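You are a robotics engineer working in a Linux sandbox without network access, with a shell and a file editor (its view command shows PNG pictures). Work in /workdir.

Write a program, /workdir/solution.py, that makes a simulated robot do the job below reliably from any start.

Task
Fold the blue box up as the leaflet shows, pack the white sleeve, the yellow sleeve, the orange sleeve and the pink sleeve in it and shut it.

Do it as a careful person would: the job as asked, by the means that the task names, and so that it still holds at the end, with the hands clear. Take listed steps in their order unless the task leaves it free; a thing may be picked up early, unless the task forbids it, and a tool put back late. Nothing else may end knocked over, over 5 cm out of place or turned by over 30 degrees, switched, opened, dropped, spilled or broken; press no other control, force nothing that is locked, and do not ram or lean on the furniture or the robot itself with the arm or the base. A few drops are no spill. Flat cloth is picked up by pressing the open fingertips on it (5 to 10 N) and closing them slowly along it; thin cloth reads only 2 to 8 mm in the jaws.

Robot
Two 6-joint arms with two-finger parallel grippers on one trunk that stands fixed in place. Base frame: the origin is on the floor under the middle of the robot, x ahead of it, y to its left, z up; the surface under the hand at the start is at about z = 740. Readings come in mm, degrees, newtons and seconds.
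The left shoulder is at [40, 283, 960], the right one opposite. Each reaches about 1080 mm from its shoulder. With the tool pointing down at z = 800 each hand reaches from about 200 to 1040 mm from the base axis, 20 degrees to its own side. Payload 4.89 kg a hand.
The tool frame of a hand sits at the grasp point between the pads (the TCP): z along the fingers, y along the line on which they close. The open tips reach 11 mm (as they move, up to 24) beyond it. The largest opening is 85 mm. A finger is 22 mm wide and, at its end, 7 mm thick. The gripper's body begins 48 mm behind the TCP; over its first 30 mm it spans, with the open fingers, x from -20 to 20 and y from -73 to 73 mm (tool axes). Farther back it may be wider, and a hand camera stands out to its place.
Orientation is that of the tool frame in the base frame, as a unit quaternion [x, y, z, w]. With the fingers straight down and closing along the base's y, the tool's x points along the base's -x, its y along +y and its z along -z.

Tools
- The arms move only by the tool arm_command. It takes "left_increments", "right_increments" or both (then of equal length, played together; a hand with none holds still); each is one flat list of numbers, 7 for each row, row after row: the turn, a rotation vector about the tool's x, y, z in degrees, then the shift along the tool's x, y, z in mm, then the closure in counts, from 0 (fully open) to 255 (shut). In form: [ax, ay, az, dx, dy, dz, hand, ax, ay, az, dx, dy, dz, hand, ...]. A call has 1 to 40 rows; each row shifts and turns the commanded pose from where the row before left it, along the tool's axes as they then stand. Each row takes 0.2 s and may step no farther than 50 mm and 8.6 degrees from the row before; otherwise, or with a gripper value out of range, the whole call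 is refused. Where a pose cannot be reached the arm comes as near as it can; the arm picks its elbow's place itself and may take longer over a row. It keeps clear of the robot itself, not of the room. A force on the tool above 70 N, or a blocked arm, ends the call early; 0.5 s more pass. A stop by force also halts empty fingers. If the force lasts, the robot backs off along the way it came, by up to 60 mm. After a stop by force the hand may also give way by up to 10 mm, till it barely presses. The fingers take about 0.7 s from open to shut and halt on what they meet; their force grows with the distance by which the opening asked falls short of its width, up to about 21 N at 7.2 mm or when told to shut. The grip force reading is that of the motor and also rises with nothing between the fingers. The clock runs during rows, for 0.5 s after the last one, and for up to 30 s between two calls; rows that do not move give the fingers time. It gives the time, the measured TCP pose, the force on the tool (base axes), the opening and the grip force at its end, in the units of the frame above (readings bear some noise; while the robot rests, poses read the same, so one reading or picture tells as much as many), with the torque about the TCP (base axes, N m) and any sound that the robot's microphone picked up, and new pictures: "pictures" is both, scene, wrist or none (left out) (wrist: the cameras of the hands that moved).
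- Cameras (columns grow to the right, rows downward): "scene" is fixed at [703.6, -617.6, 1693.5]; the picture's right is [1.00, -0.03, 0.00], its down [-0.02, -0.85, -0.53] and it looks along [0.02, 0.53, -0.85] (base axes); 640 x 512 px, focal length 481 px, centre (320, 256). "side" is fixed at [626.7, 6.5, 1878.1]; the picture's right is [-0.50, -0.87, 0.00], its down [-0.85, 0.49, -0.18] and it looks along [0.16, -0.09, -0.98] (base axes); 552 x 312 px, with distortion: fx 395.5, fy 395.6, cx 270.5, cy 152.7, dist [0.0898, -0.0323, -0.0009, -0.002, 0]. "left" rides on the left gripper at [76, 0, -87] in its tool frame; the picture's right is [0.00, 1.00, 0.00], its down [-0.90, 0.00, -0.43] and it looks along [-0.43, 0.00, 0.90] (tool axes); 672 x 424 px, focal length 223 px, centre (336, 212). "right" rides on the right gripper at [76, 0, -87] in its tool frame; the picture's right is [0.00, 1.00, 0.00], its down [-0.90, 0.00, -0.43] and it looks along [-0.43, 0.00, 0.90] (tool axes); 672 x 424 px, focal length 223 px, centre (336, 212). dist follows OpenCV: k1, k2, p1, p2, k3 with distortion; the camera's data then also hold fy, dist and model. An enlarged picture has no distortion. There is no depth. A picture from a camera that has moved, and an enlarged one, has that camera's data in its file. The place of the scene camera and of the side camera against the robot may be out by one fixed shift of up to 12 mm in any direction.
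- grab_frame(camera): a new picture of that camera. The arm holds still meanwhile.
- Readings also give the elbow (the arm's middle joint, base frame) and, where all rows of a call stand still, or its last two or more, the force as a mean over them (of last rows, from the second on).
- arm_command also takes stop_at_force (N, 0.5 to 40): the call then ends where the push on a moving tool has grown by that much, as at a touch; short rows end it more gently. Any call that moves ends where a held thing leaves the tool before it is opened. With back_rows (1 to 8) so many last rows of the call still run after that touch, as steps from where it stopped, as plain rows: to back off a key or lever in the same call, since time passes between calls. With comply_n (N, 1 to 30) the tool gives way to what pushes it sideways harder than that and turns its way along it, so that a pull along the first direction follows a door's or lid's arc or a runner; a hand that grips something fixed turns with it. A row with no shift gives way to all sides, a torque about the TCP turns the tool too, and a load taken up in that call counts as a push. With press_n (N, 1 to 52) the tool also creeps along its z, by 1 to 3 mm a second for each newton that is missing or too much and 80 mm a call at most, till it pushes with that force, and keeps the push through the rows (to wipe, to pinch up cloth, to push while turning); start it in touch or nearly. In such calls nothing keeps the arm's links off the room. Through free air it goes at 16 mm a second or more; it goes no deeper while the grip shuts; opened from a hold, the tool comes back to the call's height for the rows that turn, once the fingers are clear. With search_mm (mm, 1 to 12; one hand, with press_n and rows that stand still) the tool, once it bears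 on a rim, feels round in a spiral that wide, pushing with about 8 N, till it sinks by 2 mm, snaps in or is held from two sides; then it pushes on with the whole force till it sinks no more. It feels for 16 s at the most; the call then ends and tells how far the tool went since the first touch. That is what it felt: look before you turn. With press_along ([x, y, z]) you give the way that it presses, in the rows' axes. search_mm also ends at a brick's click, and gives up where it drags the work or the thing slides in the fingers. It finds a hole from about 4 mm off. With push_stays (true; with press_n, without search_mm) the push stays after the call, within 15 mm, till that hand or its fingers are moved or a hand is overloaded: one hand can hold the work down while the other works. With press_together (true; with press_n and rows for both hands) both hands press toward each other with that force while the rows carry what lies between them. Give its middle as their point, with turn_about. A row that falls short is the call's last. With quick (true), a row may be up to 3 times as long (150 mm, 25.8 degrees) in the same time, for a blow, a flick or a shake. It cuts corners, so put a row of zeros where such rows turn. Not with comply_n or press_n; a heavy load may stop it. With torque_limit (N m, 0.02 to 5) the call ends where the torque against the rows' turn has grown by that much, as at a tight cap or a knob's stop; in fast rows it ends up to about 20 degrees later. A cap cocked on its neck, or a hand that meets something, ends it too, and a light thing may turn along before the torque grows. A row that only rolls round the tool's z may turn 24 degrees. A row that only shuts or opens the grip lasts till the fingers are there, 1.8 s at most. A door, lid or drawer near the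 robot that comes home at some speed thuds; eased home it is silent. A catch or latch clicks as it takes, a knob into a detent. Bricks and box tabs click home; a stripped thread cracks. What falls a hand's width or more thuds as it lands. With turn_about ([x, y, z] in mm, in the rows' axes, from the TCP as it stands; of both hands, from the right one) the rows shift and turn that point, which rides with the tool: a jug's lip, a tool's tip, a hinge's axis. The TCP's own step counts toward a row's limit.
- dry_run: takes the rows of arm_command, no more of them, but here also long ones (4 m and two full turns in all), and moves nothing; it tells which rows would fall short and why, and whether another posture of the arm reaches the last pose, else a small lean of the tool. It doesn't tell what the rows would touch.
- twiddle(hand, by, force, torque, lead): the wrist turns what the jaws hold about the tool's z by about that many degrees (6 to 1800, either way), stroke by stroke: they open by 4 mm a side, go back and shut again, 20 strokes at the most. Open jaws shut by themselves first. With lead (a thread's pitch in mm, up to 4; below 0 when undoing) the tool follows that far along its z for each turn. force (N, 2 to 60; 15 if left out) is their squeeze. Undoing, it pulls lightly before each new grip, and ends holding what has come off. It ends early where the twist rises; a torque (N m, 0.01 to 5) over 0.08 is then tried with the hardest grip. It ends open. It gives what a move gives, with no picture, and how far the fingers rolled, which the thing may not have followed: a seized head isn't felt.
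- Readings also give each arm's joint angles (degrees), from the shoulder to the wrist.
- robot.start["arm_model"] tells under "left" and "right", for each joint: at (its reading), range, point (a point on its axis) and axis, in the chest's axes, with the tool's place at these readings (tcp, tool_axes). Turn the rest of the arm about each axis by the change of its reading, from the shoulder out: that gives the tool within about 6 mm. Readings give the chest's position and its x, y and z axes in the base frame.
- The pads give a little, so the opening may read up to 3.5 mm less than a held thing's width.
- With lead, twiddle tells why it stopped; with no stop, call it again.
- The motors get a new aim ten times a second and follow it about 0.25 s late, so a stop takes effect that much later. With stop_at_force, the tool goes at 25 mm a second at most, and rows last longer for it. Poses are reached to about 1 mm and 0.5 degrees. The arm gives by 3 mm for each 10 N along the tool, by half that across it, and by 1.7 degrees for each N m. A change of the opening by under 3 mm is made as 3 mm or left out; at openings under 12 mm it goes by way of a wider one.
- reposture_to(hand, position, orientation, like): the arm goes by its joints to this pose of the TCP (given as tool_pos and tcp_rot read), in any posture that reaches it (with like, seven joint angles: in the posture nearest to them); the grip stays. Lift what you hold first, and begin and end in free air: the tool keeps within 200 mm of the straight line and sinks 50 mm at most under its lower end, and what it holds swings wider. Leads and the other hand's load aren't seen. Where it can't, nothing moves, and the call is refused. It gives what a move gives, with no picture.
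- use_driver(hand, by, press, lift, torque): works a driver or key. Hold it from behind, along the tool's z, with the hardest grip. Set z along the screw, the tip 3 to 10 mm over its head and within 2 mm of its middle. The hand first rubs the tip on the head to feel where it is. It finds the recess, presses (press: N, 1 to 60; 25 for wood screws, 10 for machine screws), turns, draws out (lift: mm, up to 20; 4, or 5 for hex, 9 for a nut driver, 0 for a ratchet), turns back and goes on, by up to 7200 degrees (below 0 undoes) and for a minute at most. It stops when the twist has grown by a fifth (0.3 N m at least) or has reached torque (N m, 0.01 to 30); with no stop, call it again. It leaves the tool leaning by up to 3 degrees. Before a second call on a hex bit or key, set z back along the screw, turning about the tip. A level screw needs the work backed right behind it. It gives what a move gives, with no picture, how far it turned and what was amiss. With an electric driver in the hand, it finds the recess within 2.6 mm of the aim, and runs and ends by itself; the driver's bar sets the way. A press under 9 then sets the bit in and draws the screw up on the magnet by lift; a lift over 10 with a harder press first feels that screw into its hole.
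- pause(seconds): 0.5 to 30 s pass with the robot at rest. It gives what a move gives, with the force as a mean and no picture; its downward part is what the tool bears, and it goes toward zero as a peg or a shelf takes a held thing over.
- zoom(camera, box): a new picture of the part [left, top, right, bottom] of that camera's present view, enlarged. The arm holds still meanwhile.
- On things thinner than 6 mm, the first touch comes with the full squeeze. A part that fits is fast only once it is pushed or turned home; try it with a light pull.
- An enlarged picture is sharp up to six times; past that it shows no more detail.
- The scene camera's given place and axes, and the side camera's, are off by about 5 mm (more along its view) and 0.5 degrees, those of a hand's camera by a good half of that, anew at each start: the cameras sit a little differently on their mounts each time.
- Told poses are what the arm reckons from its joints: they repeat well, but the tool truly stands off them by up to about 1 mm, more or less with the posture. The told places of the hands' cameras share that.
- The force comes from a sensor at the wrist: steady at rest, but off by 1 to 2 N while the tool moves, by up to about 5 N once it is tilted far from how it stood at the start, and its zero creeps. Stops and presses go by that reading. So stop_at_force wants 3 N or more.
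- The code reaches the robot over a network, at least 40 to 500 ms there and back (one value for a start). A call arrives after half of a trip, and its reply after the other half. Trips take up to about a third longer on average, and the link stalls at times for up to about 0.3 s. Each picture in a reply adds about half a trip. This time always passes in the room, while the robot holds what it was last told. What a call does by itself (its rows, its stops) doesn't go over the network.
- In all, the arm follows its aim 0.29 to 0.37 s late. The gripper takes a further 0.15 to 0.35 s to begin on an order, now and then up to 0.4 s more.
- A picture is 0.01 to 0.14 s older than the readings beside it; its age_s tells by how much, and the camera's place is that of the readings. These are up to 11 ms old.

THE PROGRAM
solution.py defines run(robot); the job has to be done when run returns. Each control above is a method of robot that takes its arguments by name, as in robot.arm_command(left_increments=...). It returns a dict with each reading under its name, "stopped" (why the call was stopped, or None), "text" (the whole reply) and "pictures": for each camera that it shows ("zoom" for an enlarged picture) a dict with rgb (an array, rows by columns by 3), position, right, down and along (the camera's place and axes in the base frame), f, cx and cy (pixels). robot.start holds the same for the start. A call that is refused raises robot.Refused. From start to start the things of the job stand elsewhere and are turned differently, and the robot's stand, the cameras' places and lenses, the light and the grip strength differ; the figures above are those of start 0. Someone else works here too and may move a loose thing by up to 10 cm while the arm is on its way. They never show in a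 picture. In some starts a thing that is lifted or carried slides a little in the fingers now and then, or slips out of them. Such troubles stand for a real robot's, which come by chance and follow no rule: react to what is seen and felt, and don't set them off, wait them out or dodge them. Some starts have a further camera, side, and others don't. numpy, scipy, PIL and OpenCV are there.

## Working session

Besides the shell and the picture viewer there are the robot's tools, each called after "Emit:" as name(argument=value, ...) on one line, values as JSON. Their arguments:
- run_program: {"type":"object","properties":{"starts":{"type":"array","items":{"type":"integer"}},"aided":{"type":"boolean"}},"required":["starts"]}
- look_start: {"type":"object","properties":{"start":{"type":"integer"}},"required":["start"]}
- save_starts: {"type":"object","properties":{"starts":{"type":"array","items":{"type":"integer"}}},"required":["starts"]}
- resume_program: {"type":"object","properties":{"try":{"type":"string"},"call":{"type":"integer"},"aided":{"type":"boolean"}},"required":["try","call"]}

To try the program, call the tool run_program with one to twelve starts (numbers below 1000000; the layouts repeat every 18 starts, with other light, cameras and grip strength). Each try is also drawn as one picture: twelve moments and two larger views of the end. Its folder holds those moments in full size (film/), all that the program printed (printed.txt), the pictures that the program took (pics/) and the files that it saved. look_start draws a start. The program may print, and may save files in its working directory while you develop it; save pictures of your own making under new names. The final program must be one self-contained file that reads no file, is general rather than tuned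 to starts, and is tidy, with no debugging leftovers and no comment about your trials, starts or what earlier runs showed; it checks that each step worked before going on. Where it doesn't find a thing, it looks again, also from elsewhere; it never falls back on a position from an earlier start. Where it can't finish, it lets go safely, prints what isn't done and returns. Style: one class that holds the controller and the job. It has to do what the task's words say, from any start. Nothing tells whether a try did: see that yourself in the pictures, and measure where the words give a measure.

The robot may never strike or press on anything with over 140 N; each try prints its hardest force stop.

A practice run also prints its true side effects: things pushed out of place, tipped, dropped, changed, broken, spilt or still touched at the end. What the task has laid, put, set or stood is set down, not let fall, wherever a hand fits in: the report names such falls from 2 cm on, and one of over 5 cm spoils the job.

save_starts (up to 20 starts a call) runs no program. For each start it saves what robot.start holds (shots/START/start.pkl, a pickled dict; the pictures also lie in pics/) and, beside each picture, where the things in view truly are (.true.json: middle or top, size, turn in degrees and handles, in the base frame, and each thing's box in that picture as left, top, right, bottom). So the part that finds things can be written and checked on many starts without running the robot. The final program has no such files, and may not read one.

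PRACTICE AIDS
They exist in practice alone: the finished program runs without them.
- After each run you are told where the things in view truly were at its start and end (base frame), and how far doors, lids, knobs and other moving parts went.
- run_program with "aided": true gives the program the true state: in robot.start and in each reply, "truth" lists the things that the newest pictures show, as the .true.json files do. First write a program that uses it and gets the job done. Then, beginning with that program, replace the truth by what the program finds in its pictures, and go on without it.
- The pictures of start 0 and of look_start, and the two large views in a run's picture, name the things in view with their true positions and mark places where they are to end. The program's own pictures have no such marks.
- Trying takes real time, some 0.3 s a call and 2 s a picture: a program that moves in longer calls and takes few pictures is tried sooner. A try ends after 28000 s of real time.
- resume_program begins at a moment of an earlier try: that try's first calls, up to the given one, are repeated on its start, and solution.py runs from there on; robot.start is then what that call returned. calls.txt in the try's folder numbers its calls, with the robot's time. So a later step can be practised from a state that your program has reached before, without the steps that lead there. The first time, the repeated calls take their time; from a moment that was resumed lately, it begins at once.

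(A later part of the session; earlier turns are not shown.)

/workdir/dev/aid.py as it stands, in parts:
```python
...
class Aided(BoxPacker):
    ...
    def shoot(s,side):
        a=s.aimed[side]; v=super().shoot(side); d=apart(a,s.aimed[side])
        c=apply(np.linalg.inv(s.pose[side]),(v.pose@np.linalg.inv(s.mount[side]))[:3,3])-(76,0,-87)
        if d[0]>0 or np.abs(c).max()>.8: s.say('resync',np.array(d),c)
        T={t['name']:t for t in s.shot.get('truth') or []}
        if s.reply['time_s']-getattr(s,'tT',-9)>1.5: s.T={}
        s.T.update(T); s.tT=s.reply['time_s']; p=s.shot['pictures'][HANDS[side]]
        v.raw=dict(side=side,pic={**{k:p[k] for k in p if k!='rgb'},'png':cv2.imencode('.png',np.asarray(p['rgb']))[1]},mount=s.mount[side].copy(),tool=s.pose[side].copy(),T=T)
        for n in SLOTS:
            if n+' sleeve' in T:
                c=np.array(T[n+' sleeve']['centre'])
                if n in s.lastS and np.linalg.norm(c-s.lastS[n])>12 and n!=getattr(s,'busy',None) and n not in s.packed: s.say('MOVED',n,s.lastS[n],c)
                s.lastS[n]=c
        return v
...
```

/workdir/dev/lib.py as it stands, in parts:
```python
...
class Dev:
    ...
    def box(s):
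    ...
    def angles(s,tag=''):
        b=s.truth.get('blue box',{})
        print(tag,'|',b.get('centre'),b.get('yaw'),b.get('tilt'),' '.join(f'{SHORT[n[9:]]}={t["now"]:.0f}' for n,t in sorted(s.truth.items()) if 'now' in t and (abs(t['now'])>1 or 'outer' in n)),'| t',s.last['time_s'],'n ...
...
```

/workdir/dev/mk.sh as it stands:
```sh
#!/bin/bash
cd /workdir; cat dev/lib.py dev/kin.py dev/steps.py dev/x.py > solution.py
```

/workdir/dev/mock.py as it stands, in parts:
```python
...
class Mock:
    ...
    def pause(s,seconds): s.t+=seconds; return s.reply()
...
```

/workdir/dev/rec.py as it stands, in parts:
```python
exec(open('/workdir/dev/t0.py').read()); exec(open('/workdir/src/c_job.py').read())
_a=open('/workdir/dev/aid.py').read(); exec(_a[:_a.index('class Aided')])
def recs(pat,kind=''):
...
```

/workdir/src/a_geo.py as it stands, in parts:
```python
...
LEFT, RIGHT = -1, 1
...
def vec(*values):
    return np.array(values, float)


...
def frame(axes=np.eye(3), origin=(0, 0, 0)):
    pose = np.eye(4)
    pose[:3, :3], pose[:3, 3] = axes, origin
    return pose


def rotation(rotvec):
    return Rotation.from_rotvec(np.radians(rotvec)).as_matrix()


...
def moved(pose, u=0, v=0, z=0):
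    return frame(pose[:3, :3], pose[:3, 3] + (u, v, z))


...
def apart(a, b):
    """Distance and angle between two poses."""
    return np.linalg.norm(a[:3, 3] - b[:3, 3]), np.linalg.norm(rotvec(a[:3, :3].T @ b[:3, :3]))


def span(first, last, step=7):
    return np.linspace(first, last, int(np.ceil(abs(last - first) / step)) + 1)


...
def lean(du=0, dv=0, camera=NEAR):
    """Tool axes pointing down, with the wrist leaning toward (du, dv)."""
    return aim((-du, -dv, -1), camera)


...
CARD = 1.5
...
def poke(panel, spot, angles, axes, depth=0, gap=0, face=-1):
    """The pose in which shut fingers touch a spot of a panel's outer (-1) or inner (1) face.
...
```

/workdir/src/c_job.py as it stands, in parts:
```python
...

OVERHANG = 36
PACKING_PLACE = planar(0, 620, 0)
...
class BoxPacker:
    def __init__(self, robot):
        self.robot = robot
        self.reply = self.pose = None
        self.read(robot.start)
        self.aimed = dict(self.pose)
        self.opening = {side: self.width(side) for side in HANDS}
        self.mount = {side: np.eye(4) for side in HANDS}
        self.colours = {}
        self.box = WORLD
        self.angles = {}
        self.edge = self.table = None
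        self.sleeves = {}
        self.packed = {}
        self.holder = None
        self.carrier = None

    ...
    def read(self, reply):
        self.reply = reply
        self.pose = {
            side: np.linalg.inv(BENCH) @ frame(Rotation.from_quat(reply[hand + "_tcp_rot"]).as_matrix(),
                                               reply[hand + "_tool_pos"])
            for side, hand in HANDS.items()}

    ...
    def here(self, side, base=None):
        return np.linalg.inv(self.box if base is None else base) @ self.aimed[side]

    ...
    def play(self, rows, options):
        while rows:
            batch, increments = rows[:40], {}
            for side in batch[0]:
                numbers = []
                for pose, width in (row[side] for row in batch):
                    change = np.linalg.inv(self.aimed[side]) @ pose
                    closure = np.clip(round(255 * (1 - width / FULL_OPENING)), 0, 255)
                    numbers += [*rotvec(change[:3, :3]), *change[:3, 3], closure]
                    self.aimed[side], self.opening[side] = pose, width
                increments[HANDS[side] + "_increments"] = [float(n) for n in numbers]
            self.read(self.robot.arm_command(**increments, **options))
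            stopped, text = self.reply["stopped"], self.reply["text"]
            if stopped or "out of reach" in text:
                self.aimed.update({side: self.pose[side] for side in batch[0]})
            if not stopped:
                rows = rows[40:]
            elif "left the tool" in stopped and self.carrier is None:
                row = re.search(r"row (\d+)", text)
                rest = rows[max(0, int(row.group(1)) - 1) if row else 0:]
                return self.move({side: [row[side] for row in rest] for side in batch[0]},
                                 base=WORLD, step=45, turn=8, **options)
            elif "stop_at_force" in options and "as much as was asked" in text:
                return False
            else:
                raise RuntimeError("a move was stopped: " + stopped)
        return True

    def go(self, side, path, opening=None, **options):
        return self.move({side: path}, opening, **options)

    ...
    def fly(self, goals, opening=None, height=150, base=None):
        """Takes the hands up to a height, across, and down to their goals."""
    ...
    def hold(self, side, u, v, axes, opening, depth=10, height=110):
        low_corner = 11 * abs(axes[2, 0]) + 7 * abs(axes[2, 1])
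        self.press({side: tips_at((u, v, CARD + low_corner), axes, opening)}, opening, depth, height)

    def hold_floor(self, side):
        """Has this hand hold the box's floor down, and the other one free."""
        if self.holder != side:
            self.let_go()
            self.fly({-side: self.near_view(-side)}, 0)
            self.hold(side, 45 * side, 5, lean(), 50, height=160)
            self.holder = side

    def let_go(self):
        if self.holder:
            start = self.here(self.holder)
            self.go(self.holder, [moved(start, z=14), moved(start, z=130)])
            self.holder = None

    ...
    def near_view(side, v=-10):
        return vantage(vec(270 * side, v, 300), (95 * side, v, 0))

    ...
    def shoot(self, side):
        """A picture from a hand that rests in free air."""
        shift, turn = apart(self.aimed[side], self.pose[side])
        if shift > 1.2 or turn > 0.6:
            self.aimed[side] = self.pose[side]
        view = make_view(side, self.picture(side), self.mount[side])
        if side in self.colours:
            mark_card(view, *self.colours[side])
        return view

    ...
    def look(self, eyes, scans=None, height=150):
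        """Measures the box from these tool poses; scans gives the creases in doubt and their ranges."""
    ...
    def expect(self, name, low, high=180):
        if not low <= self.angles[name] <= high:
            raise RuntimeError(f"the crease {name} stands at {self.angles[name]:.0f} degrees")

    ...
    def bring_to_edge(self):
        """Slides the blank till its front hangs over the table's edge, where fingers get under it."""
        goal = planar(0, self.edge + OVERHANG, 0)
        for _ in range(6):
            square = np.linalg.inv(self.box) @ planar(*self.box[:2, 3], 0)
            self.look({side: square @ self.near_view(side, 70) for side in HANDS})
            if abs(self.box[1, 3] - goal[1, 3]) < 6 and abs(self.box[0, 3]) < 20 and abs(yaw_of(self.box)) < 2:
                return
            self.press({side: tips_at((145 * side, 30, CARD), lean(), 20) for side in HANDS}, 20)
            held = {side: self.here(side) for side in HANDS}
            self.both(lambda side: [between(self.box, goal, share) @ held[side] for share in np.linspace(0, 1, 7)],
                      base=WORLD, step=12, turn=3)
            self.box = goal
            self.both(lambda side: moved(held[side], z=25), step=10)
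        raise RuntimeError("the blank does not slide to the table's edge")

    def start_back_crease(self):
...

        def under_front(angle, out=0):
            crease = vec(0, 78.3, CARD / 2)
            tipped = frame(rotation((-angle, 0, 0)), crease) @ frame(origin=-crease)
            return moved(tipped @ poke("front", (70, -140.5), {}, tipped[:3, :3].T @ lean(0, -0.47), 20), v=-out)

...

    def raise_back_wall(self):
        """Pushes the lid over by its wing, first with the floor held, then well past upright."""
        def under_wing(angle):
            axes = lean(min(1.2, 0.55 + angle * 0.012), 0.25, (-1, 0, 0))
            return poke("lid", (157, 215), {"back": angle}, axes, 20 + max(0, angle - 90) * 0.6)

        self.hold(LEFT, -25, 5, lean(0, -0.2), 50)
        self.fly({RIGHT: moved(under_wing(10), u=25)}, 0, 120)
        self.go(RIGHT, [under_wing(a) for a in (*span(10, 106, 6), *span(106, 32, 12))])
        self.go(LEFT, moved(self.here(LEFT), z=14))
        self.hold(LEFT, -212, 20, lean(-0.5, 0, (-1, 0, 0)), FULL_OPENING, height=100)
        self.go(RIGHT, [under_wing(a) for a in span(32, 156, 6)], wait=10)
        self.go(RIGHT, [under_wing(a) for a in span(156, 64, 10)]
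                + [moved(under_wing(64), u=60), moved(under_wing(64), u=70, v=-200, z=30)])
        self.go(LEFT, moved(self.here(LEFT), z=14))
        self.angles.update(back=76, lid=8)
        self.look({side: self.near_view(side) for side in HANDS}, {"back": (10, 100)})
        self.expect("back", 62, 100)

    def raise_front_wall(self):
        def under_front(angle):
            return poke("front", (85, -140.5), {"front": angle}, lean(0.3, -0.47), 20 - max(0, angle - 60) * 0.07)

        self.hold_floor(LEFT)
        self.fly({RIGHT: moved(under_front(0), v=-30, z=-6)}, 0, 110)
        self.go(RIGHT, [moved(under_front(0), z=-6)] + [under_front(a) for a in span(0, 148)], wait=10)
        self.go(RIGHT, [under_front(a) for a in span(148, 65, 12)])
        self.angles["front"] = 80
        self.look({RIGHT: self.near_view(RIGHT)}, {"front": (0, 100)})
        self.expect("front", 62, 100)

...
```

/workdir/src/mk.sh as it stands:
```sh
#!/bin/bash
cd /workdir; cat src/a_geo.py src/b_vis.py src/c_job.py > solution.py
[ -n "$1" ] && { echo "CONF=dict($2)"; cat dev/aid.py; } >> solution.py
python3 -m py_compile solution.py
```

View /workdir/dev/v.png

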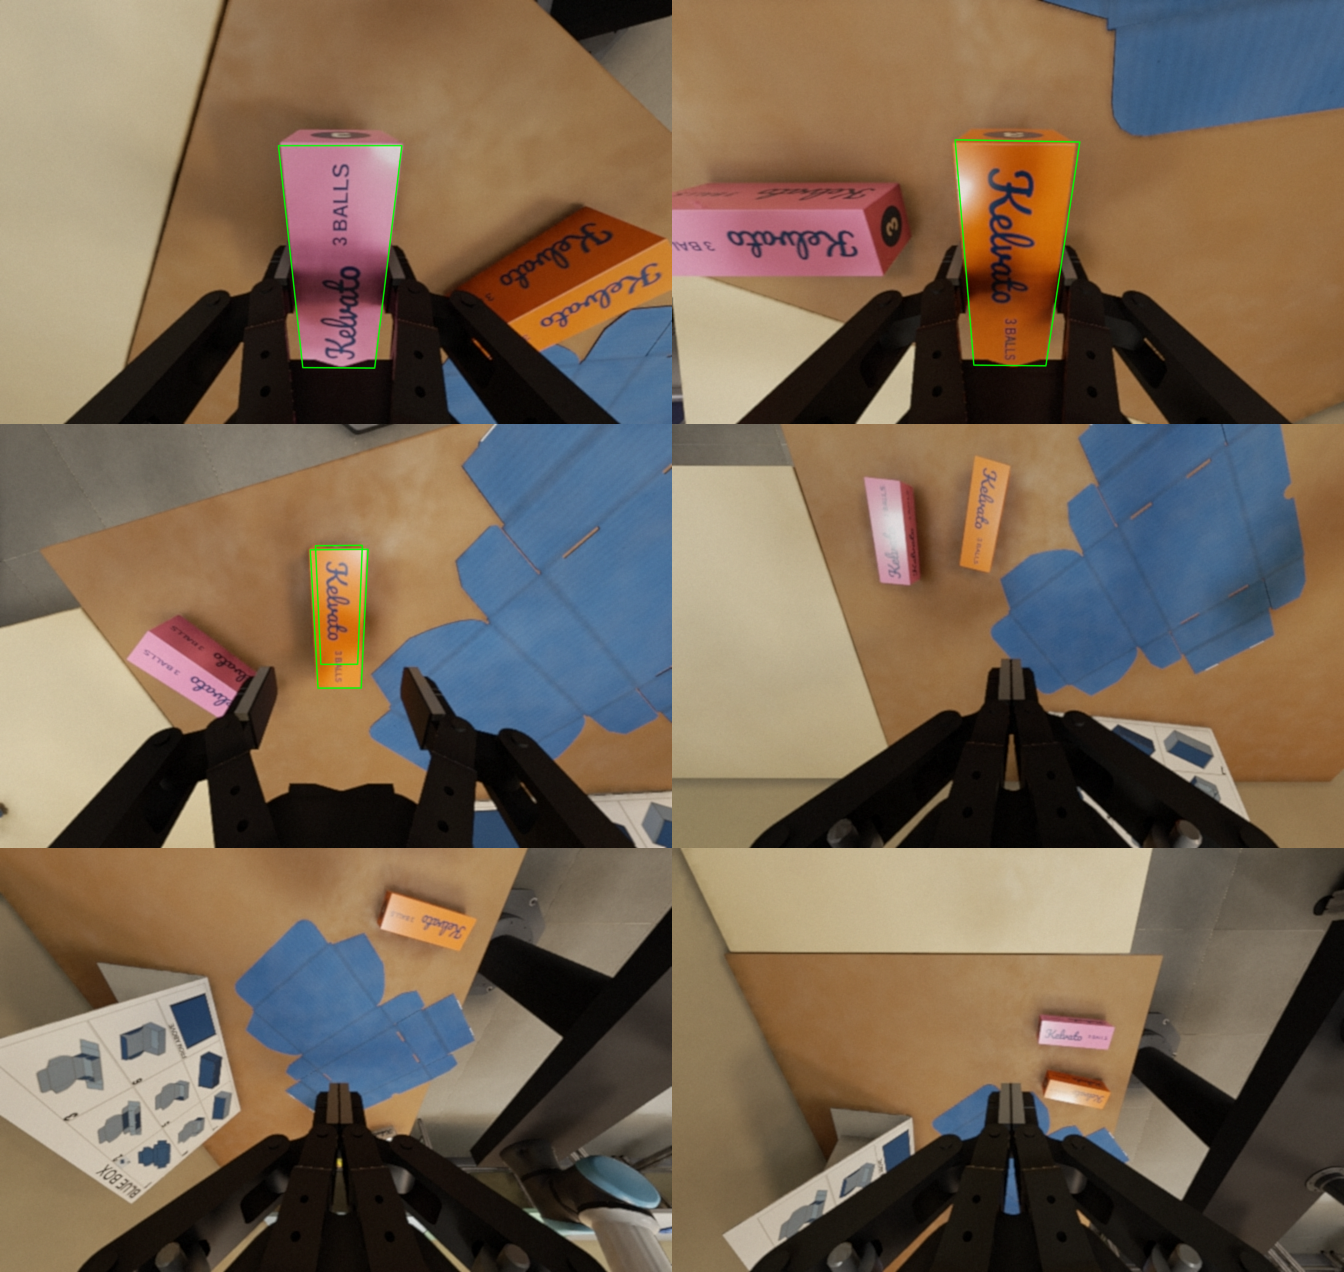

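```bash
cd /workdir && python3 - <<'E'
p='/workdir/src/c_job.py'; s=open(p).read()
def rep(a,b,n=1):
    global s
    assert s.count(a)>=1,a
    s=s.replace(a,b)
rep('OVERHANG = 36','OVERHANG = 40')
rep('''        shift, turn = apart(self.aimed[side], self.pose[side])
        if shift > 1.2 or turn > 0.6:
''','''        if not self.settled:
            self.read(self.robot.pause(seconds=0.5))
            self.settled = True
        shift, turn = apart(self.aimed[side], self.pose[side])
        if shift > 1.2 or turn > 0.6:
''')
rep('''            stopped, text = self.reply''','''            self.settled = False
            stopped, text = self.reply''')
rep('''        self.reply = self.pose = None
''','''        self.reply = self.pose = None
        self.settled = True
''')
a=s.index('        def under_front(angle, out=0):'); b=s.index('    def raise_back_wall')
s=s[:a]+'''        def under_front(angle, out=0, slant=0.47):
            crease = vec(0, 78.3, CARD / 2)
            tipped = frame(rotation((-angle, 0, 0)), crease) @ frame(origin=-crease)
            return moved(tipped @ poke("front", (70, -140.5), {}, tipped[:3, :3].T @ lean(0, -slant), 20), v=-out)

        self.fly({RIGHT: moved(under_front(0, 25, 0.25), z=-6)}, 0)
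        self.go(RIGHT, [moved(under_front(0), z=-6)] + [under_front(a) for a in span(0, 55, 3)])
        self.go(RIGHT, [under_front(a, max(0, 36 - a) * 1.3, np.interp(a, [14, 36], [0.3, 0.47]))
                        for a in span(55, 14, 3)] + [under_front(14, 45, 0.2)])
        self.go(LEFT, moved(self.here(LEFT), z=15), step=3)
        self.fly({RIGHT: self.near_view(RIGHT, 40)})
        self.hold(LEFT, -30, 5, lean(0, -0.2), 50, height=130)
        self.angles["back"] = 20
        self.look({RIGHT: self.near_view(RIGHT, 40)}, {"back": (0, 60)})
        self.expect("back", 12)

'''+s[b:]
rep('''        self.hold(LEFT, -25, 5, lean(0, -0.2), 50)
        self.fly({RIGHT: moved(under_wing(10)''','''        if not self.holder:
            self.hold(LEFT, -30, 5, lean(0, -0.2), 50)
        self.fly({RIGHT: moved(under_wing(10)''')
rep('''        self.go(LEFT, moved(self.here(LEFT), z=14))
        self.hold(LEFT, -212''','''        self.let_go(80)
        self.hold(LEFT, -212''')
rep('''        self.go(LEFT, moved(self.here(LEFT), z=14))
        self.angles.update(back=76''','''        self.let_go()
        self.angles.update(back=76''')
rep('''opening)}, opening, depth, height)
''','''opening)}, opening, depth, height)
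        self.holder = side
''')
rep('''height=160)
            self.holder = side
''','''height=160)
''')
rep('''    def let_go(self):
        if self.holder:
            start = self.here(self.holder)
            self.go(self.holder, [moved(start, z=14), moved(start, z=130)])''','''    def let_go(self, rise=130):
        if self.holder:
            start = self.here(self.holder)
            self.go(self.holder, [moved(start, z=14), moved(start, z=rise)])''')
rep('''        self.fly({RIGHT: moved(under_front(0), v=-30, z=-6)}, 0, 110)''','''        self.fly({RIGHT: moved(under_front(0, 0.25), v=-25, z=-6)}, 0, 110)''')
rep('''        def under_front(angle):
            return poke("front", (85, -140.5), {"front": angle}, lean(0.3, -0.47),''','''        def under_front(angle, slant=0.47):
            return poke("front", (85, -140.5), {"front": angle}, lean(0.3, -slant),''')
rep('abs(self.box[1, 3] - goal[1, 3]) < 6','abs(self.box[1, 3] - goal[1, 3]) < 5')
open(p,'w').write(s)
p='/workdir/dev/aid.py'; s=open(p).read()
rep("np.abs(c).max()>.8","np.abs(c).max()>1.5")
open(p,'w').write(s)
E
python3 dev/mock2.py 5, 3,5 -4 | cut -c1-200 | grep -v '^low'; src/mk.sh aid
```

```text
START 5 430
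   park pink [366. 578.] -> [388. 598.] 120 room [40.1]
   park orange [235. 558.] -> [308. 750.] 60 room [36.]
  ? 3 start_back_crease: self.go(RIGHT, [moved(under_front(0), z=-6)] + [ {r w2 trunk: 99}
  ? 3 start_back_crease: self.go(RIGHT, [under_front(a, max(0, 36 - a) *  {r w2 trunk: 106}
  ? 3 start_back_crease: self.fly({RIGHT: self.near_view(RIGHT, 40)}) {r w2 trunk: 110}
  ? 4 raise_back_wall: self.fly({RIGHT: moved(under_wing(10), u=25)}, 0 {"r (wing, 1) @end": 5}
  ? 5 raise_front_wall: self.fly({RIGHT: moved(under_front(0, 0.25), v=- {r w2 trunk: 106}
  ? 5 raise_front_wall: self.go(RIGHT, [moved(under_front(0), z=-6)] + [ {r w2 trunk: 96}
time 179 calls 58 pics 20 ('l', array([ -17.,   -5.,   75.,   94.,   60., -102.]), array([ 33.,  47., 135., 162.,  96.,  32.])) ('r', array([ -19.,   -9.,   75.,   94.,   41., -102.]), array([ 45.,  4
```

Emit:
run_program(starts=[14,103,3], aided=true)

```text
start 14: the program ran to its end; ended at 444 s after 185 calls; force stops 0; side effects: none; picture: runs/038_start14/film.png
truly, at the start (base frame, mm): blue box middle [587.0, -99.0, 741.0], turned -63.0 degrees; white sleeve middle [670.0, 238.0, 762.0], turned 2.0 degrees; blue box inside top [590.0, -97.0, 742.0], turned -63.0 degrees; yellow sleeve middle [552.0, 376.0, 762.0], turned -15.0 degrees; orange sleeve middle [554.0, -431.0, 762.0], turned -6.0 degrees; pink sleeve middle [580.0, -545.0, 762.0], turned -14.0 degrees; blue box left back ear middle [617.0, 81.0, 741.0], turned to 0.0 degrees (shut 90.0, open 0.0); blue box left lid wing middle [726.0, 116.0, 741.0], turned to 0.0 degrees (shut 90.0, open 0.0); blue box left inner wall middle [491.0, 89.0, 741.0], turned to 0.0 degrees (shut 90.0, open 0.0); blue box left wall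 top middle [506.0, 60.0, 741.0], turned to 0.0 degrees (shut 90.0, open 0.0); blue box left outer wall middle [521.0, 30.0, 741.0], turned to 0.0 degrees (shut 90.0, open 0.0); blue box back wall middle [684.0, -49.0, 741.0], turned to -0.0 degrees (shut 90.0, open 0.0); blue box lid middle [781.0, -1.0, 741.0], turned to -0.0 degrees (shut 90.0, open 0.0); blue box right inner wall middle [682.0, -287.0, 741.0], turned to 0.0 degrees (shut 90.0, open 0.0); blue box tuck flap middle [875.0, 47.0, 741.0], turned to -0.0 degrees (shut 90.0, open 0.0); blue box right front ear middle [557.0, -279.0, 741.0], turned to -0.0 degrees (shut 90.0, open 0.0)
truly, at the end (base frame, mm): blue box middle [478.0, 12.0, 741.0], turned -88.0 degrees; white sleeve middle [742.0, 284.0, 762.0], turned 0.0 degrees; blue box inside top [482.0, 12.0, 742.0], turned -88.0 degrees; yellow sleeve middle [552.0, 376.0, 762.0], turned -15.0 degrees; orange sleeve middle [554.0, -431.0, 762.0], turned -6.0 degrees; pink sleeve middle [580.0, -545.0, 762.0], turned -14.0 degrees; blue box tuck flap middle [547.0, 14.0, 985.0], turned to -0.0 degrees (shut 90.0, open 0.0); blue box left lid wing middle [550.0, 143.0, 884.0], turned to 0.2 degrees (shut 90.0, open 0.0); blue box right lid wing middle [558.0, -114.0, 884.0], turned to 1.2 degrees (shut 90.0, open 0.0); blue box left inner wall middle [474.0, 134.0, 800.0], turned to 62.2 degrees (shut 90.0, open 0.0); blue box left wall top middle [473.0, 165.0, 791.0], turned to 54.8 degrees (shut 90.0, open 0.0); blue box lid middle [554.0, 15.0, 880.0], turned to 7.3 degrees (shut 90.0, open 0.0); blue box right wall top middle [482.0, -99.0, 803.0], turned to 89.0 degrees (shut 90.0, open 0.0); blue box left front ear middle [430.0, 124.0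, 772.0], turned to 85.7 degrees (shut 90.0, open 0.0); blue box left outer wall middle [474.0, 145.0, 765.0], turned to 49.8 degrees (shut 90.0, open 0.0); blue box left back ear middle [519.0, 127.0, 772.0], turned to 86.4 degrees (shut 90.0, open 0.0)
truly, parts that move: blue box left back ear turns from 90 (shut) to 0 (open) degrees: 0 at the start, -7 to 159.9 on the way, 86.4 at the end; blue box left lid wing turns from 90 (shut) to 0 (open) degrees: 0 at the start, 0 to 0.2 on the way, 0.2 at the end; blue box left inner wall turns from 90 (shut) to 0 (open) degrees: 0 at the start, -0.3 to 106.7 on the way, 62.2 at the end; blue box left wall top turns from 90 (shut) to 0 (open) degrees: 0 at the start, -0.5 to 102.9 on the way, 54.8 at the end; blue box left outer wall turns from 90 (shut) to 0 (open) degrees: 0 at the start, -0.1 to 90.4 on the way, 49.8 at the end; blue box back wall turns from 90 (shut) to 0 (open) degrees: -0 at the start, -0 to 86.5 on the way, 86.1 at the end; blue box lid turns from 90 (shut) to 0 (open) degrees: -0 at the start, -0.4 to 22.1 on the way, 7.3 at the end; blue box right inner wall turns from 90 (shut) to 0 (open) degrees: 0 at the start, -1.2 to 104.6 on the way, 90.3 at the end
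se is now the measured one
  [69] box [ 14. 473.   1.] err [-0.9 -0.7 -0.1] 
3 start the back crease 69.2
  [109] box [ 16. 475.   2.] err [-1.1 -0.7 -0.1] back 17-1 
4 raise the back wall 108.9
  [122] ! stopped in row 4 (left hand): the held thing left the tool; the commanded pose is now the measured one
  [153] resync [1.2 0.2] [0.4 0.6 0.7]
  [153] box [ 15. 475.   2.] err [-0.9 -0.3 -0.1] back ?75 
5 raise the front wall 153.3
  [185] box [ 15. 477.   2.] err [-0.6 -0.3  0. ] front 79+1 
6 fold the right ears in 185.1
  [188] box [ 15. 477.   2.] err [-0.5 -0.2  0. ] 
  [215] box [ 15. 477.   2.] err [-0.8 -0.2 -0. ] feR 85+1 beR 84+2 
7 fold the left ears in 215.4
  [217] ! stopped in row 4 (left hand): the held thing left the tool; the commanded pose is now the measured one
  [235] resync [1.3 0.1] [0.4 0.6 0.3]
  [235] box [ 15. 477.   2.] err [-1.1 -0.3  0. ] 
  [262] box [ 15. 477.   2.] err [-0.7 -0.6  0.1] feL 86+1 beL 86-0 
8 raise the left wall 262.5
  [266] box [ 15. 477.   2.] err [-0.6 -0.5  0.1] beR 84+6 
  [290] resync [1.3 0.2] [0.6 0.4 0.5]
  [290] box [ 15. 477.   2.] err [-0.8 -1.4  0.2] outL ?36 topL ?51 beR 84+8 
9 roll the left wall in 290.5
  [302] ! stopped in row 20 (left hand): touch on the row's line, as far along as the tool got
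  [321] resync [1.8 0.3] [0.4 0.5 0.6]
  [321] box [ 11. 478.   2.] err [-0.7 -0.8 -0.6] outL 90+0 innL 106-16 beR 84+9 BAD
10 raise the right wall 320.7
  [339] resync [9.1 0.6] [-0.9 -0.6 -0.4]
  [339] box [ 11. 478.   2.] err [-0.9 -1.2  0.1] topL 73+17 
  [364] resync [1.  0.7] [-0.8 -0.3 -0.3]
  [364] box [ 11. 480.   3.] err [-0.5 -1.2  0.4] topL 68+22 innL 87+18 outR ?38 topR ?51 
11 roll the right wall in 363.8
  [379] ! stopped in row 10 (right hand): the held thing left the tool; the commanded pose is now the measured one
  [390] ! heard: click, click
  [395] box [ 12. 481.   3.] err [-1.5 -0.6  0.1] topL 72+18 innL 84+22 outR ?89 innR 90-0 
12 move the tray back from the edge 395.3
  [403] ! stopped in row 3 (right hand): touch on the row's line, as far along as the tool got
Could not move the tray back from the edge: the fingers met the tray's walls.
  [419] ! stopped in row 3 (left hand): touch on the row's line, as far along as the tool got
Could not move the tray back from the edge: the fingers met the tray's walls.
  [434] ! stopped in row 3 (left hand): touch on the row's line, as far along as the tool got
Could not move the tray back from the edge: the fingers met the tray's walls.

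start 103: the program ran to its end; ended at 529 s after 213 calls; force stops 0; side effects: none; picture: runs/038_start103/film.png
truly, at the start (base frame, mm): blue box middle [654.0, -51.0, 741.0], turned -90.0 degrees; white sleeve middle [690.0, 271.0, 762.0], turned -16.0 degrees; blue box inside top [658.0, -51.0, 742.0], turned -90.0 degrees; yellow sleeve middle [832.0, 389.0, 762.0], turned -39.0 degrees; orange sleeve middle [627.0, -344.0, 762.0], turned -8.0 degrees; pink sleeve middle [670.0, -542.0, 762.0], turned -53.0 degrees; blue box left inner wall middle [653.0, 159.0, 741.0], turned to 0.0 degrees (shut 90.0, open 0.0); blue box left wall top middle [653.0, 126.0, 741.0], turned to 0.0 degrees (shut 90.0, open 0.0); blue box left front ear middle [545.0, 95.0, 741.0], turned to -0.0 degrees (shut 90.0, open 0.0); blue box left outer wall middle [653.0, 93.0, 741.0], turned to 0.0 degrees (shut 90.0, open 0.0); blue box right inner wall middle [655.0, -262.0, 741.0], turned to 0.0 degrees (shut 90.0, open 0.0); blue box right wall top middle [655.0, -229.0, 741.0], turned to 0.0 degrees (shut 90.0, open 0.0); blue box left back ear middle [761.0, 96.0, 741.0], turned to 0.0 degrees (shut 90.0, open 0.0); blue box right outer wall middle [655.0, -196.0, 741.0], turned to 0.0 degrees (shut 90.0, open 0.0); blue box right back ear middle [763.0, -197.0, 741.0], turned to 0.0 degrees (shut 90.0, open 0.0); blue box front wall middle [545.0, -52.0, 741.0], turned to 0.0 degrees (shut 90.0, open 0.0)
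truly, at the end (base frame, mm): blue box middle [581.0, 52.0, 741.0], turned -84.0 degrees; white sleeve middle [650.0, 396.0, 762.0], turned 0.0 degrees; blue box inside top [585.0, 52.0, 742.0], turned -84.0 degrees; yellow sleeve middle [832.0, 389.0, 762.0], turned -39.0 degrees; orange sleeve middle [633.0, -396.0, 762.0], turned 0.0 degrees; pink sleeve middle [670.0, -542.0, 762.0], turned -53.0 degrees; blue box tuck flap middle [645.0, 59.0, 985.0], turned to -0.0 degrees (shut 90.0, open 0.0); blue box right lid wing middle [668.0, -68.0, 884.0], turned to 1.1 degrees (shut 90.0, open 0.0); blue box left lid wing middle [640.0, 188.0, 884.0], turned to 0.1 degrees (shut 90.0, open 0.0); blue box right inner wall middle [602.0, -133.0, 789.0], turned to 26.9 degrees (shut 90.0, open 0.0); blue box left wall top middle [569.0, 163.0, 803.0], turned to 88.4 degrees (shut 90.0, open 0.0); blue box lid middle [655.0, 60.0, 880.0], turned to 7.6 degrees (shut 90.0, open 0.0); blue box right front ear middle [551.0, -66.0, 771.0], turned to 85.2 degrees (shut 90.0, open 0.0); blue box right wall top middle [601.0, -122.0, 758.0], turned to 30.2 degrees (shut 90.0, open 0.0); blue box left front ear middle [526.0, 158.0, 771.0], turned to 89.6 degrees (shut 90.0, open 0.0); blue box left outer wall middle [569.0, 165.0, 772.0], turned to 89.6 degrees (shut 90.0, open 0.0)
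truly, parts that move: blue box left inner wall turns from 90 (shut) to 0 (open) degrees: 0 at the start, -0.8 to 97.7 on the way, 90.9 at the end; blue box left wall top turns from 90 (shut) to 0 (open) degrees: 0 at the start, -0.5 to 94.7 on the way, 88.4 at the end; blue box left front ear turns from 90 (shut) to 0 (open) degrees: -0 at the start, -11.1 to 160.1 on the way, 89.6 at the end; blue box left outer wall turns from 90 (shut) to 0 (open) degrees: 0 at the start, -0.1 to 93.3 on the way, 89.6 at the end; blue box right inner wall turns from 90 (shut) to 0 (open) degrees: 0 at the start, -0.5 to 70.9 on the way, 26.9 at the end; blue box right wall top turns from 90 (shut) to 0 (open) degrees: 0 at the start, 0 to 102.5 on the way, 30.2 at the end; blue box left back ear turns from 90 (shut) to 0 (open) degrees: 0 at the start, -6.6 to 159.9 on the way, 89.6 at the end; blue box right outer wall turns from 90 (shut) to 0 (open) degrees: 0 at the start, -0.1 to 90.4 on the way, 14.4 at the end
ck crease 96.0
  [136] resync [1.4 0.3] [ 1.1 -0.2 -0.6]
  [136] box [  8. 577.   0.] err [ 0.6 -0.1 -0.1] back 16-3 
4 raise the back wall 136.4
  [151] ! stopped in row 4 (left hand): the held thing left the tool; the commanded pose is now the measured one
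  [184] resync [1.3 0.4] [ 1.  -0.1 -0.7]
  [184] box [  7. 577.   1.] err [0.2 0.1 0.1] back ?77 
5 raise the front wall 184.2
  [217] box [  7. 580.   1.] err [1.6 0.  0.1] front 79+1 
6 fold the right ears in 216.6
  [220] resync [1.3 0.2] [ 0.8 -0.2 -0.3]
  [220] box [  7. 580.   1.] err [ 1.9 -0.2  0.1] 
  [248] box [  8. 580.   1.] err [0.6 0.2 0.1] feR 85+1 beR 85+2 
7 fold the left ears in 248.5
  [251] ! stopped in row 4 (left hand): the held thing left the tool; the commanded pose is now the measured one
  [268] box [  7. 580.   1.] err [0.3 0.3 0.2] 
  [296] box [  7. 580.   1.] err [-0.3 -0.4  0.1] feL 87-1 beL 87-1 beR 85+5 
8 raise the left wall 296.3
  [300] box [  7. 580.   1.] err [-0.3  0.   0.2] beR 85+7 
  [326] box [  7. 581.   1.] err [-1.2 -0.6  0. ] outL ?35 topL ?51 beR 85+8 
9 roll the left wall in 326.0
  [337] ! stopped in row 15 (left hand): touch on the row's line, as far along as the tool got
  [343] ! stopped in row 6 (left hand): the held thing left the tool; the commanded pose is now the measured one
  [351] ! heard: click, click
  [357] LOST [  5. 582.   2.] err [ 0.8 -1.7  0. ] outL 90+0 innL 91-1 beR 84+9 BAD
10 raise the right wall 357.4
  [377] resync [10.5  0.6] [ 1.  -0.2 -0.8]
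  [377] box [  5. 582.   2.] err [ 0.5 -0.5  0.3] 
  [403] box [  5. 584.   2.] err [-0.4 -0.7  0.1] outR ?34 topR ?54 
11 roll the right wall in 402.6
  [415] ! stopped in row 20 (right hand): touch on the row's line, as far along as the tool got
  [430] ! stopped in row 5 (right hand): the held thing left the tool; the commanded pose is now the measured one
  [437] ! stopped in row 7 (right hand): the held thing left the tool; the commanded pose is now the measured one
  [441] resync [1.4 0.4] [ 0.7 -0.3 -0.6]
  [441] box [-52. 581.   7.] err [ 0.2  0.2 -0.8] feR 85+5 beR 85+6 outR 24+5 innR ?90 
Could not roll the right wall in: the crease ('outer', 1) stands at 29 degrees.
  [495] box [-52. 582.   6.] err [-0.7 -0.5 -0.2] outR ?29 innR ?90 
Could not roll the right wall in: the crease ('outer', 1) stands at 29 degrees.
  [518] ! stopped in row 7 (left hand): touch on the row's line, as far along as the tool got
Could not roll the right wall in: something is in the way of the fingers.

start 3: the program ran to its end; ended at 466 s after 198 calls; force stops 1, the hardest at 86 N; side effects: none; picture: runs/038_start3/film.png
truly, at the start (base frame, mm): blue box middle [682.0, -28.0, 741.0], turned -140.0 degrees; white sleeve middle [601.0, 242.0, 762.0], turned 55.0 degrees; blue box inside top [685.0, -31.0, 742.0], turned -140.0 degrees; yellow sleeve middle [661.0, 439.0, 762.0], turned 72.0 degrees; orange sleeve middle [590.0, -322.0, 762.0], turned -10.0 degrees; pink sleeve middle [627.0, -528.0, 762.0], turned -110.0 degrees; blue box right back ear middle [639.0, -205.0, 741.0], turned to 0.0 degrees (shut 90.0, open 0.0); blue box right lid wing middle [726.0, -281.0, 741.0], turned to 0.0 degrees (shut 90.0, open 0.0); blue box right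 inner wall middle [521.0, -164.0, 741.0], turned to 0.0 degrees (shut 90.0, open 0.0); blue box right wall top middle [546.0, -142.0, 741.0], turned to 0.0 degrees (shut 90.0, open 0.0); blue box right outer wall middle [571.0, -121.0, 741.0], turned to 0.0 degrees (shut 90.0, open 0.0); blue box left front ear middle [724.0, 149.0, 741.0], turned to -0.0 degrees (shut 90.0, open 0.0); blue box back wall middle [753.0, -112.0, 741.0], turned to -0.0 degrees (shut 90.0, open 0.0); blue box front wall middle [612.0, 56.0, 741.0], turned to 0.0 degrees (shut 90.0, open 0.0); blue box lid middle [822.0, -195.0, 741.0], turned to 0.0 degrees (shut 90.0, open 0.0); blue box right front ear middle [500.0, -40.0, 741.0], turned to -0.0 degrees (shut 90.0, open 0.0)
truly, at the end (base frame, mm): blue box middle [532.0, 4.0, 741.0], turned -88.0 degrees; white sleeve middle [769.0, 316.0, 762.0], turned -30.0 degrees; blue box inside top [536.0, 4.0, 742.0], turned -88.0 degrees; yellow sleeve middle [661.0, 439.0, 762.0], turned 72.0 degrees; orange sleeve middle [704.0, -403.0, 762.0], turned -30.0 degrees; pink sleeve middle [627.0, -528.0, 762.0], turned -110.0 degrees; blue box right lid wing middle [624.0, -123.0, 884.0], turned to 1.2 degrees (shut 90.0, open 0.0); blue box tuck flap middle [624.0, 6.0, 985.0], turned to -0.0 degrees (shut 90.0, open 0.0); blue box left lid wing middle [618.0, 135.0, 884.0], turned to 0.1 degrees (shut 90.0, open 0.0); blue box left inner wall middle [528.0, 127.0, 803.0], turned to 75.4 degrees (shut 90.0, open 0.0); blue box left wall top middle [528.0, 156.0, 791.0], turned to 37.1 degrees (shut 90.0, open 0.0); blue box lid middle [621.0, 6.0, 880.0], turned to 7.2 degrees (shut 90.0, open 0.0); blue box right front ear middle [487.0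, -113.0, 775.0], turned to 83.4 degrees (shut 90.0, open 0.0); blue box left front ear middle [481.0, 114.0, 776.0], turned to 88.2 degrees (shut 90.0, open 0.0); blue box left outer wall middle [528.0, 137.0, 765.0], turned to 50.4 degrees (shut 90.0, open 0.0); blue box right back ear middle [583.0, -111.0, 775.0], turned to 82.3 degrees (shut 90.0, open 0.0)
truly, parts that move: blue box right back ear turns from 90 (shut) to 0 (open) degrees: 0 at the start, -7.1 to 155.3 on the way, 82.3 at the end; blue box right lid wing turns from 90 (shut) to 0 (open) degrees: 0 at the start, 0 to 1.9 on the way, 1.2 at the end; blue box right inner wall turns from 90 (shut) to 0 (open) degrees: 0 at the start, 0 to 0 on the way, 0 at the end; blue box right wall top turns from 90 (shut) to 0 (open) degrees: 0 at the start, 0 to 1 on the way, 0.5 at the end; blue box right outer wall turns from 90 (shut) to 0 (open) degrees: 0 at the start, -0.1 to 0.5 on the way, 0 at the end; blue box left front ear turns from 90 (shut) to 0 (open) degrees: -0 at the start, -11.4 to 160.4 on the way, 88.2 at the end; blue box back wall turns from 90 (shut) to 0 (open) degrees: -0 at the start, -0 to 91.3 on the way, 81.5 at the end; blue box front wall turns from 90 (shut) to 0 (open) degrees: 0 at the start, 0 to 143.6 on the way, 81.4 at the end
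 resync [0.6 0.7] [ 0.9 -0.1 -0.5]
  [153] box [  1. 526.   1.] err [ 0.7  0.3 -0.2] back 16-2 
4 raise the back wall 152.9
  [167] ! stopped in row 4 (left hand): the held thing left the tool; the commanded pose is now the measured one
  [197] resync [1.4 0.1] [ 1.   0.1 -0.8]
  [197] box [  1. 525.   1.] err [ 0.3 -0.1 -0.1] back ?76 
5 raise the front wall 197.1
  [228] box [  1. 528.   1.] err [1.2 0.3 0.1] front 79+1 
6 fold the right ears in 227.7
  [231] box [  1. 528.   1.] err [1.8 0.2 0.1] 
  [258] box [  1. 528.   1.] err [ 1.2  1.1 -0. ] feR 85+2 beR 84+3 
7 fold the left ears in 257.5
  [259] ! stopped in row 4 (left hand): the held thing left the tool; the commanded pose is now the measured one
  [276] box [  1. 527.   1.] err [-0.3 -0.3  0.1] 
  [303] box [  1. 528.   1.] err [0.2 0.5 0.4] feL 86+0 beL 86+1 beR 84+6 
8 raise the left wall 303.3
  [306] box [  1. 528.   1.] err [-0.1 -0.   0.4] beR 84+8 
  [331] box [  1. 528.   1.] err [-0.3  0.3  0.6] outL ?37 topL ?51 beR 84+9 
9 roll the left wall in 330.8
  [341] ! stopped in row 13 (left hand): touch on the row's line, as far along as the tool got
  [342] ! stopped in row 1 (right hand): the held thing left the tool; the commanded pose is now the measured one
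  [345] ! stopped in row 11 (left hand): the held thing left the tool; the commanded pose is now the measured one
  [357] ! stopped in row 5 (left hand): the held thing left the tool; the commanded pose is now the measured one
  [366] box [  5. 530.   2.] err [-1.5 -0.9  0. ] back 78+7 lid 7-9 outL ?51 innL ?40 beR 82+10 BAD
Could not roll the left wall in: the crease ('outer', -1) stands at 51 degrees.
  [399] ! stopped in row 20 (left hand): touch on the row's line, as far along as the tool got
  [401] ! stopped in row 9 (left hand): the force on the tool passed its limit at 86 N (the readings are from after the stop); the commanded pose is now the measured one
Could not roll the left wall in: a move was stopped: stopped in row 9 (left hand): the force on the tool passed its limit at 86 N (the readings are from after the stop); the commanded pose is now the measured one.
  [432] ! stopped in row 13 (left hand): touch on the row's line, as far along as the tool got
  [446] ! stopped in row 4 (left hand): the held thing left the tool; the commanded pose is now the measured one
  [456] box [ -4. 532.   2.] err [-0.8 -0.7 -0.2] lid 7-5 outL ?51 innL ?19 
Could not roll the left wall in: the crease ('outer', -1) stands at 51 degrees.
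```

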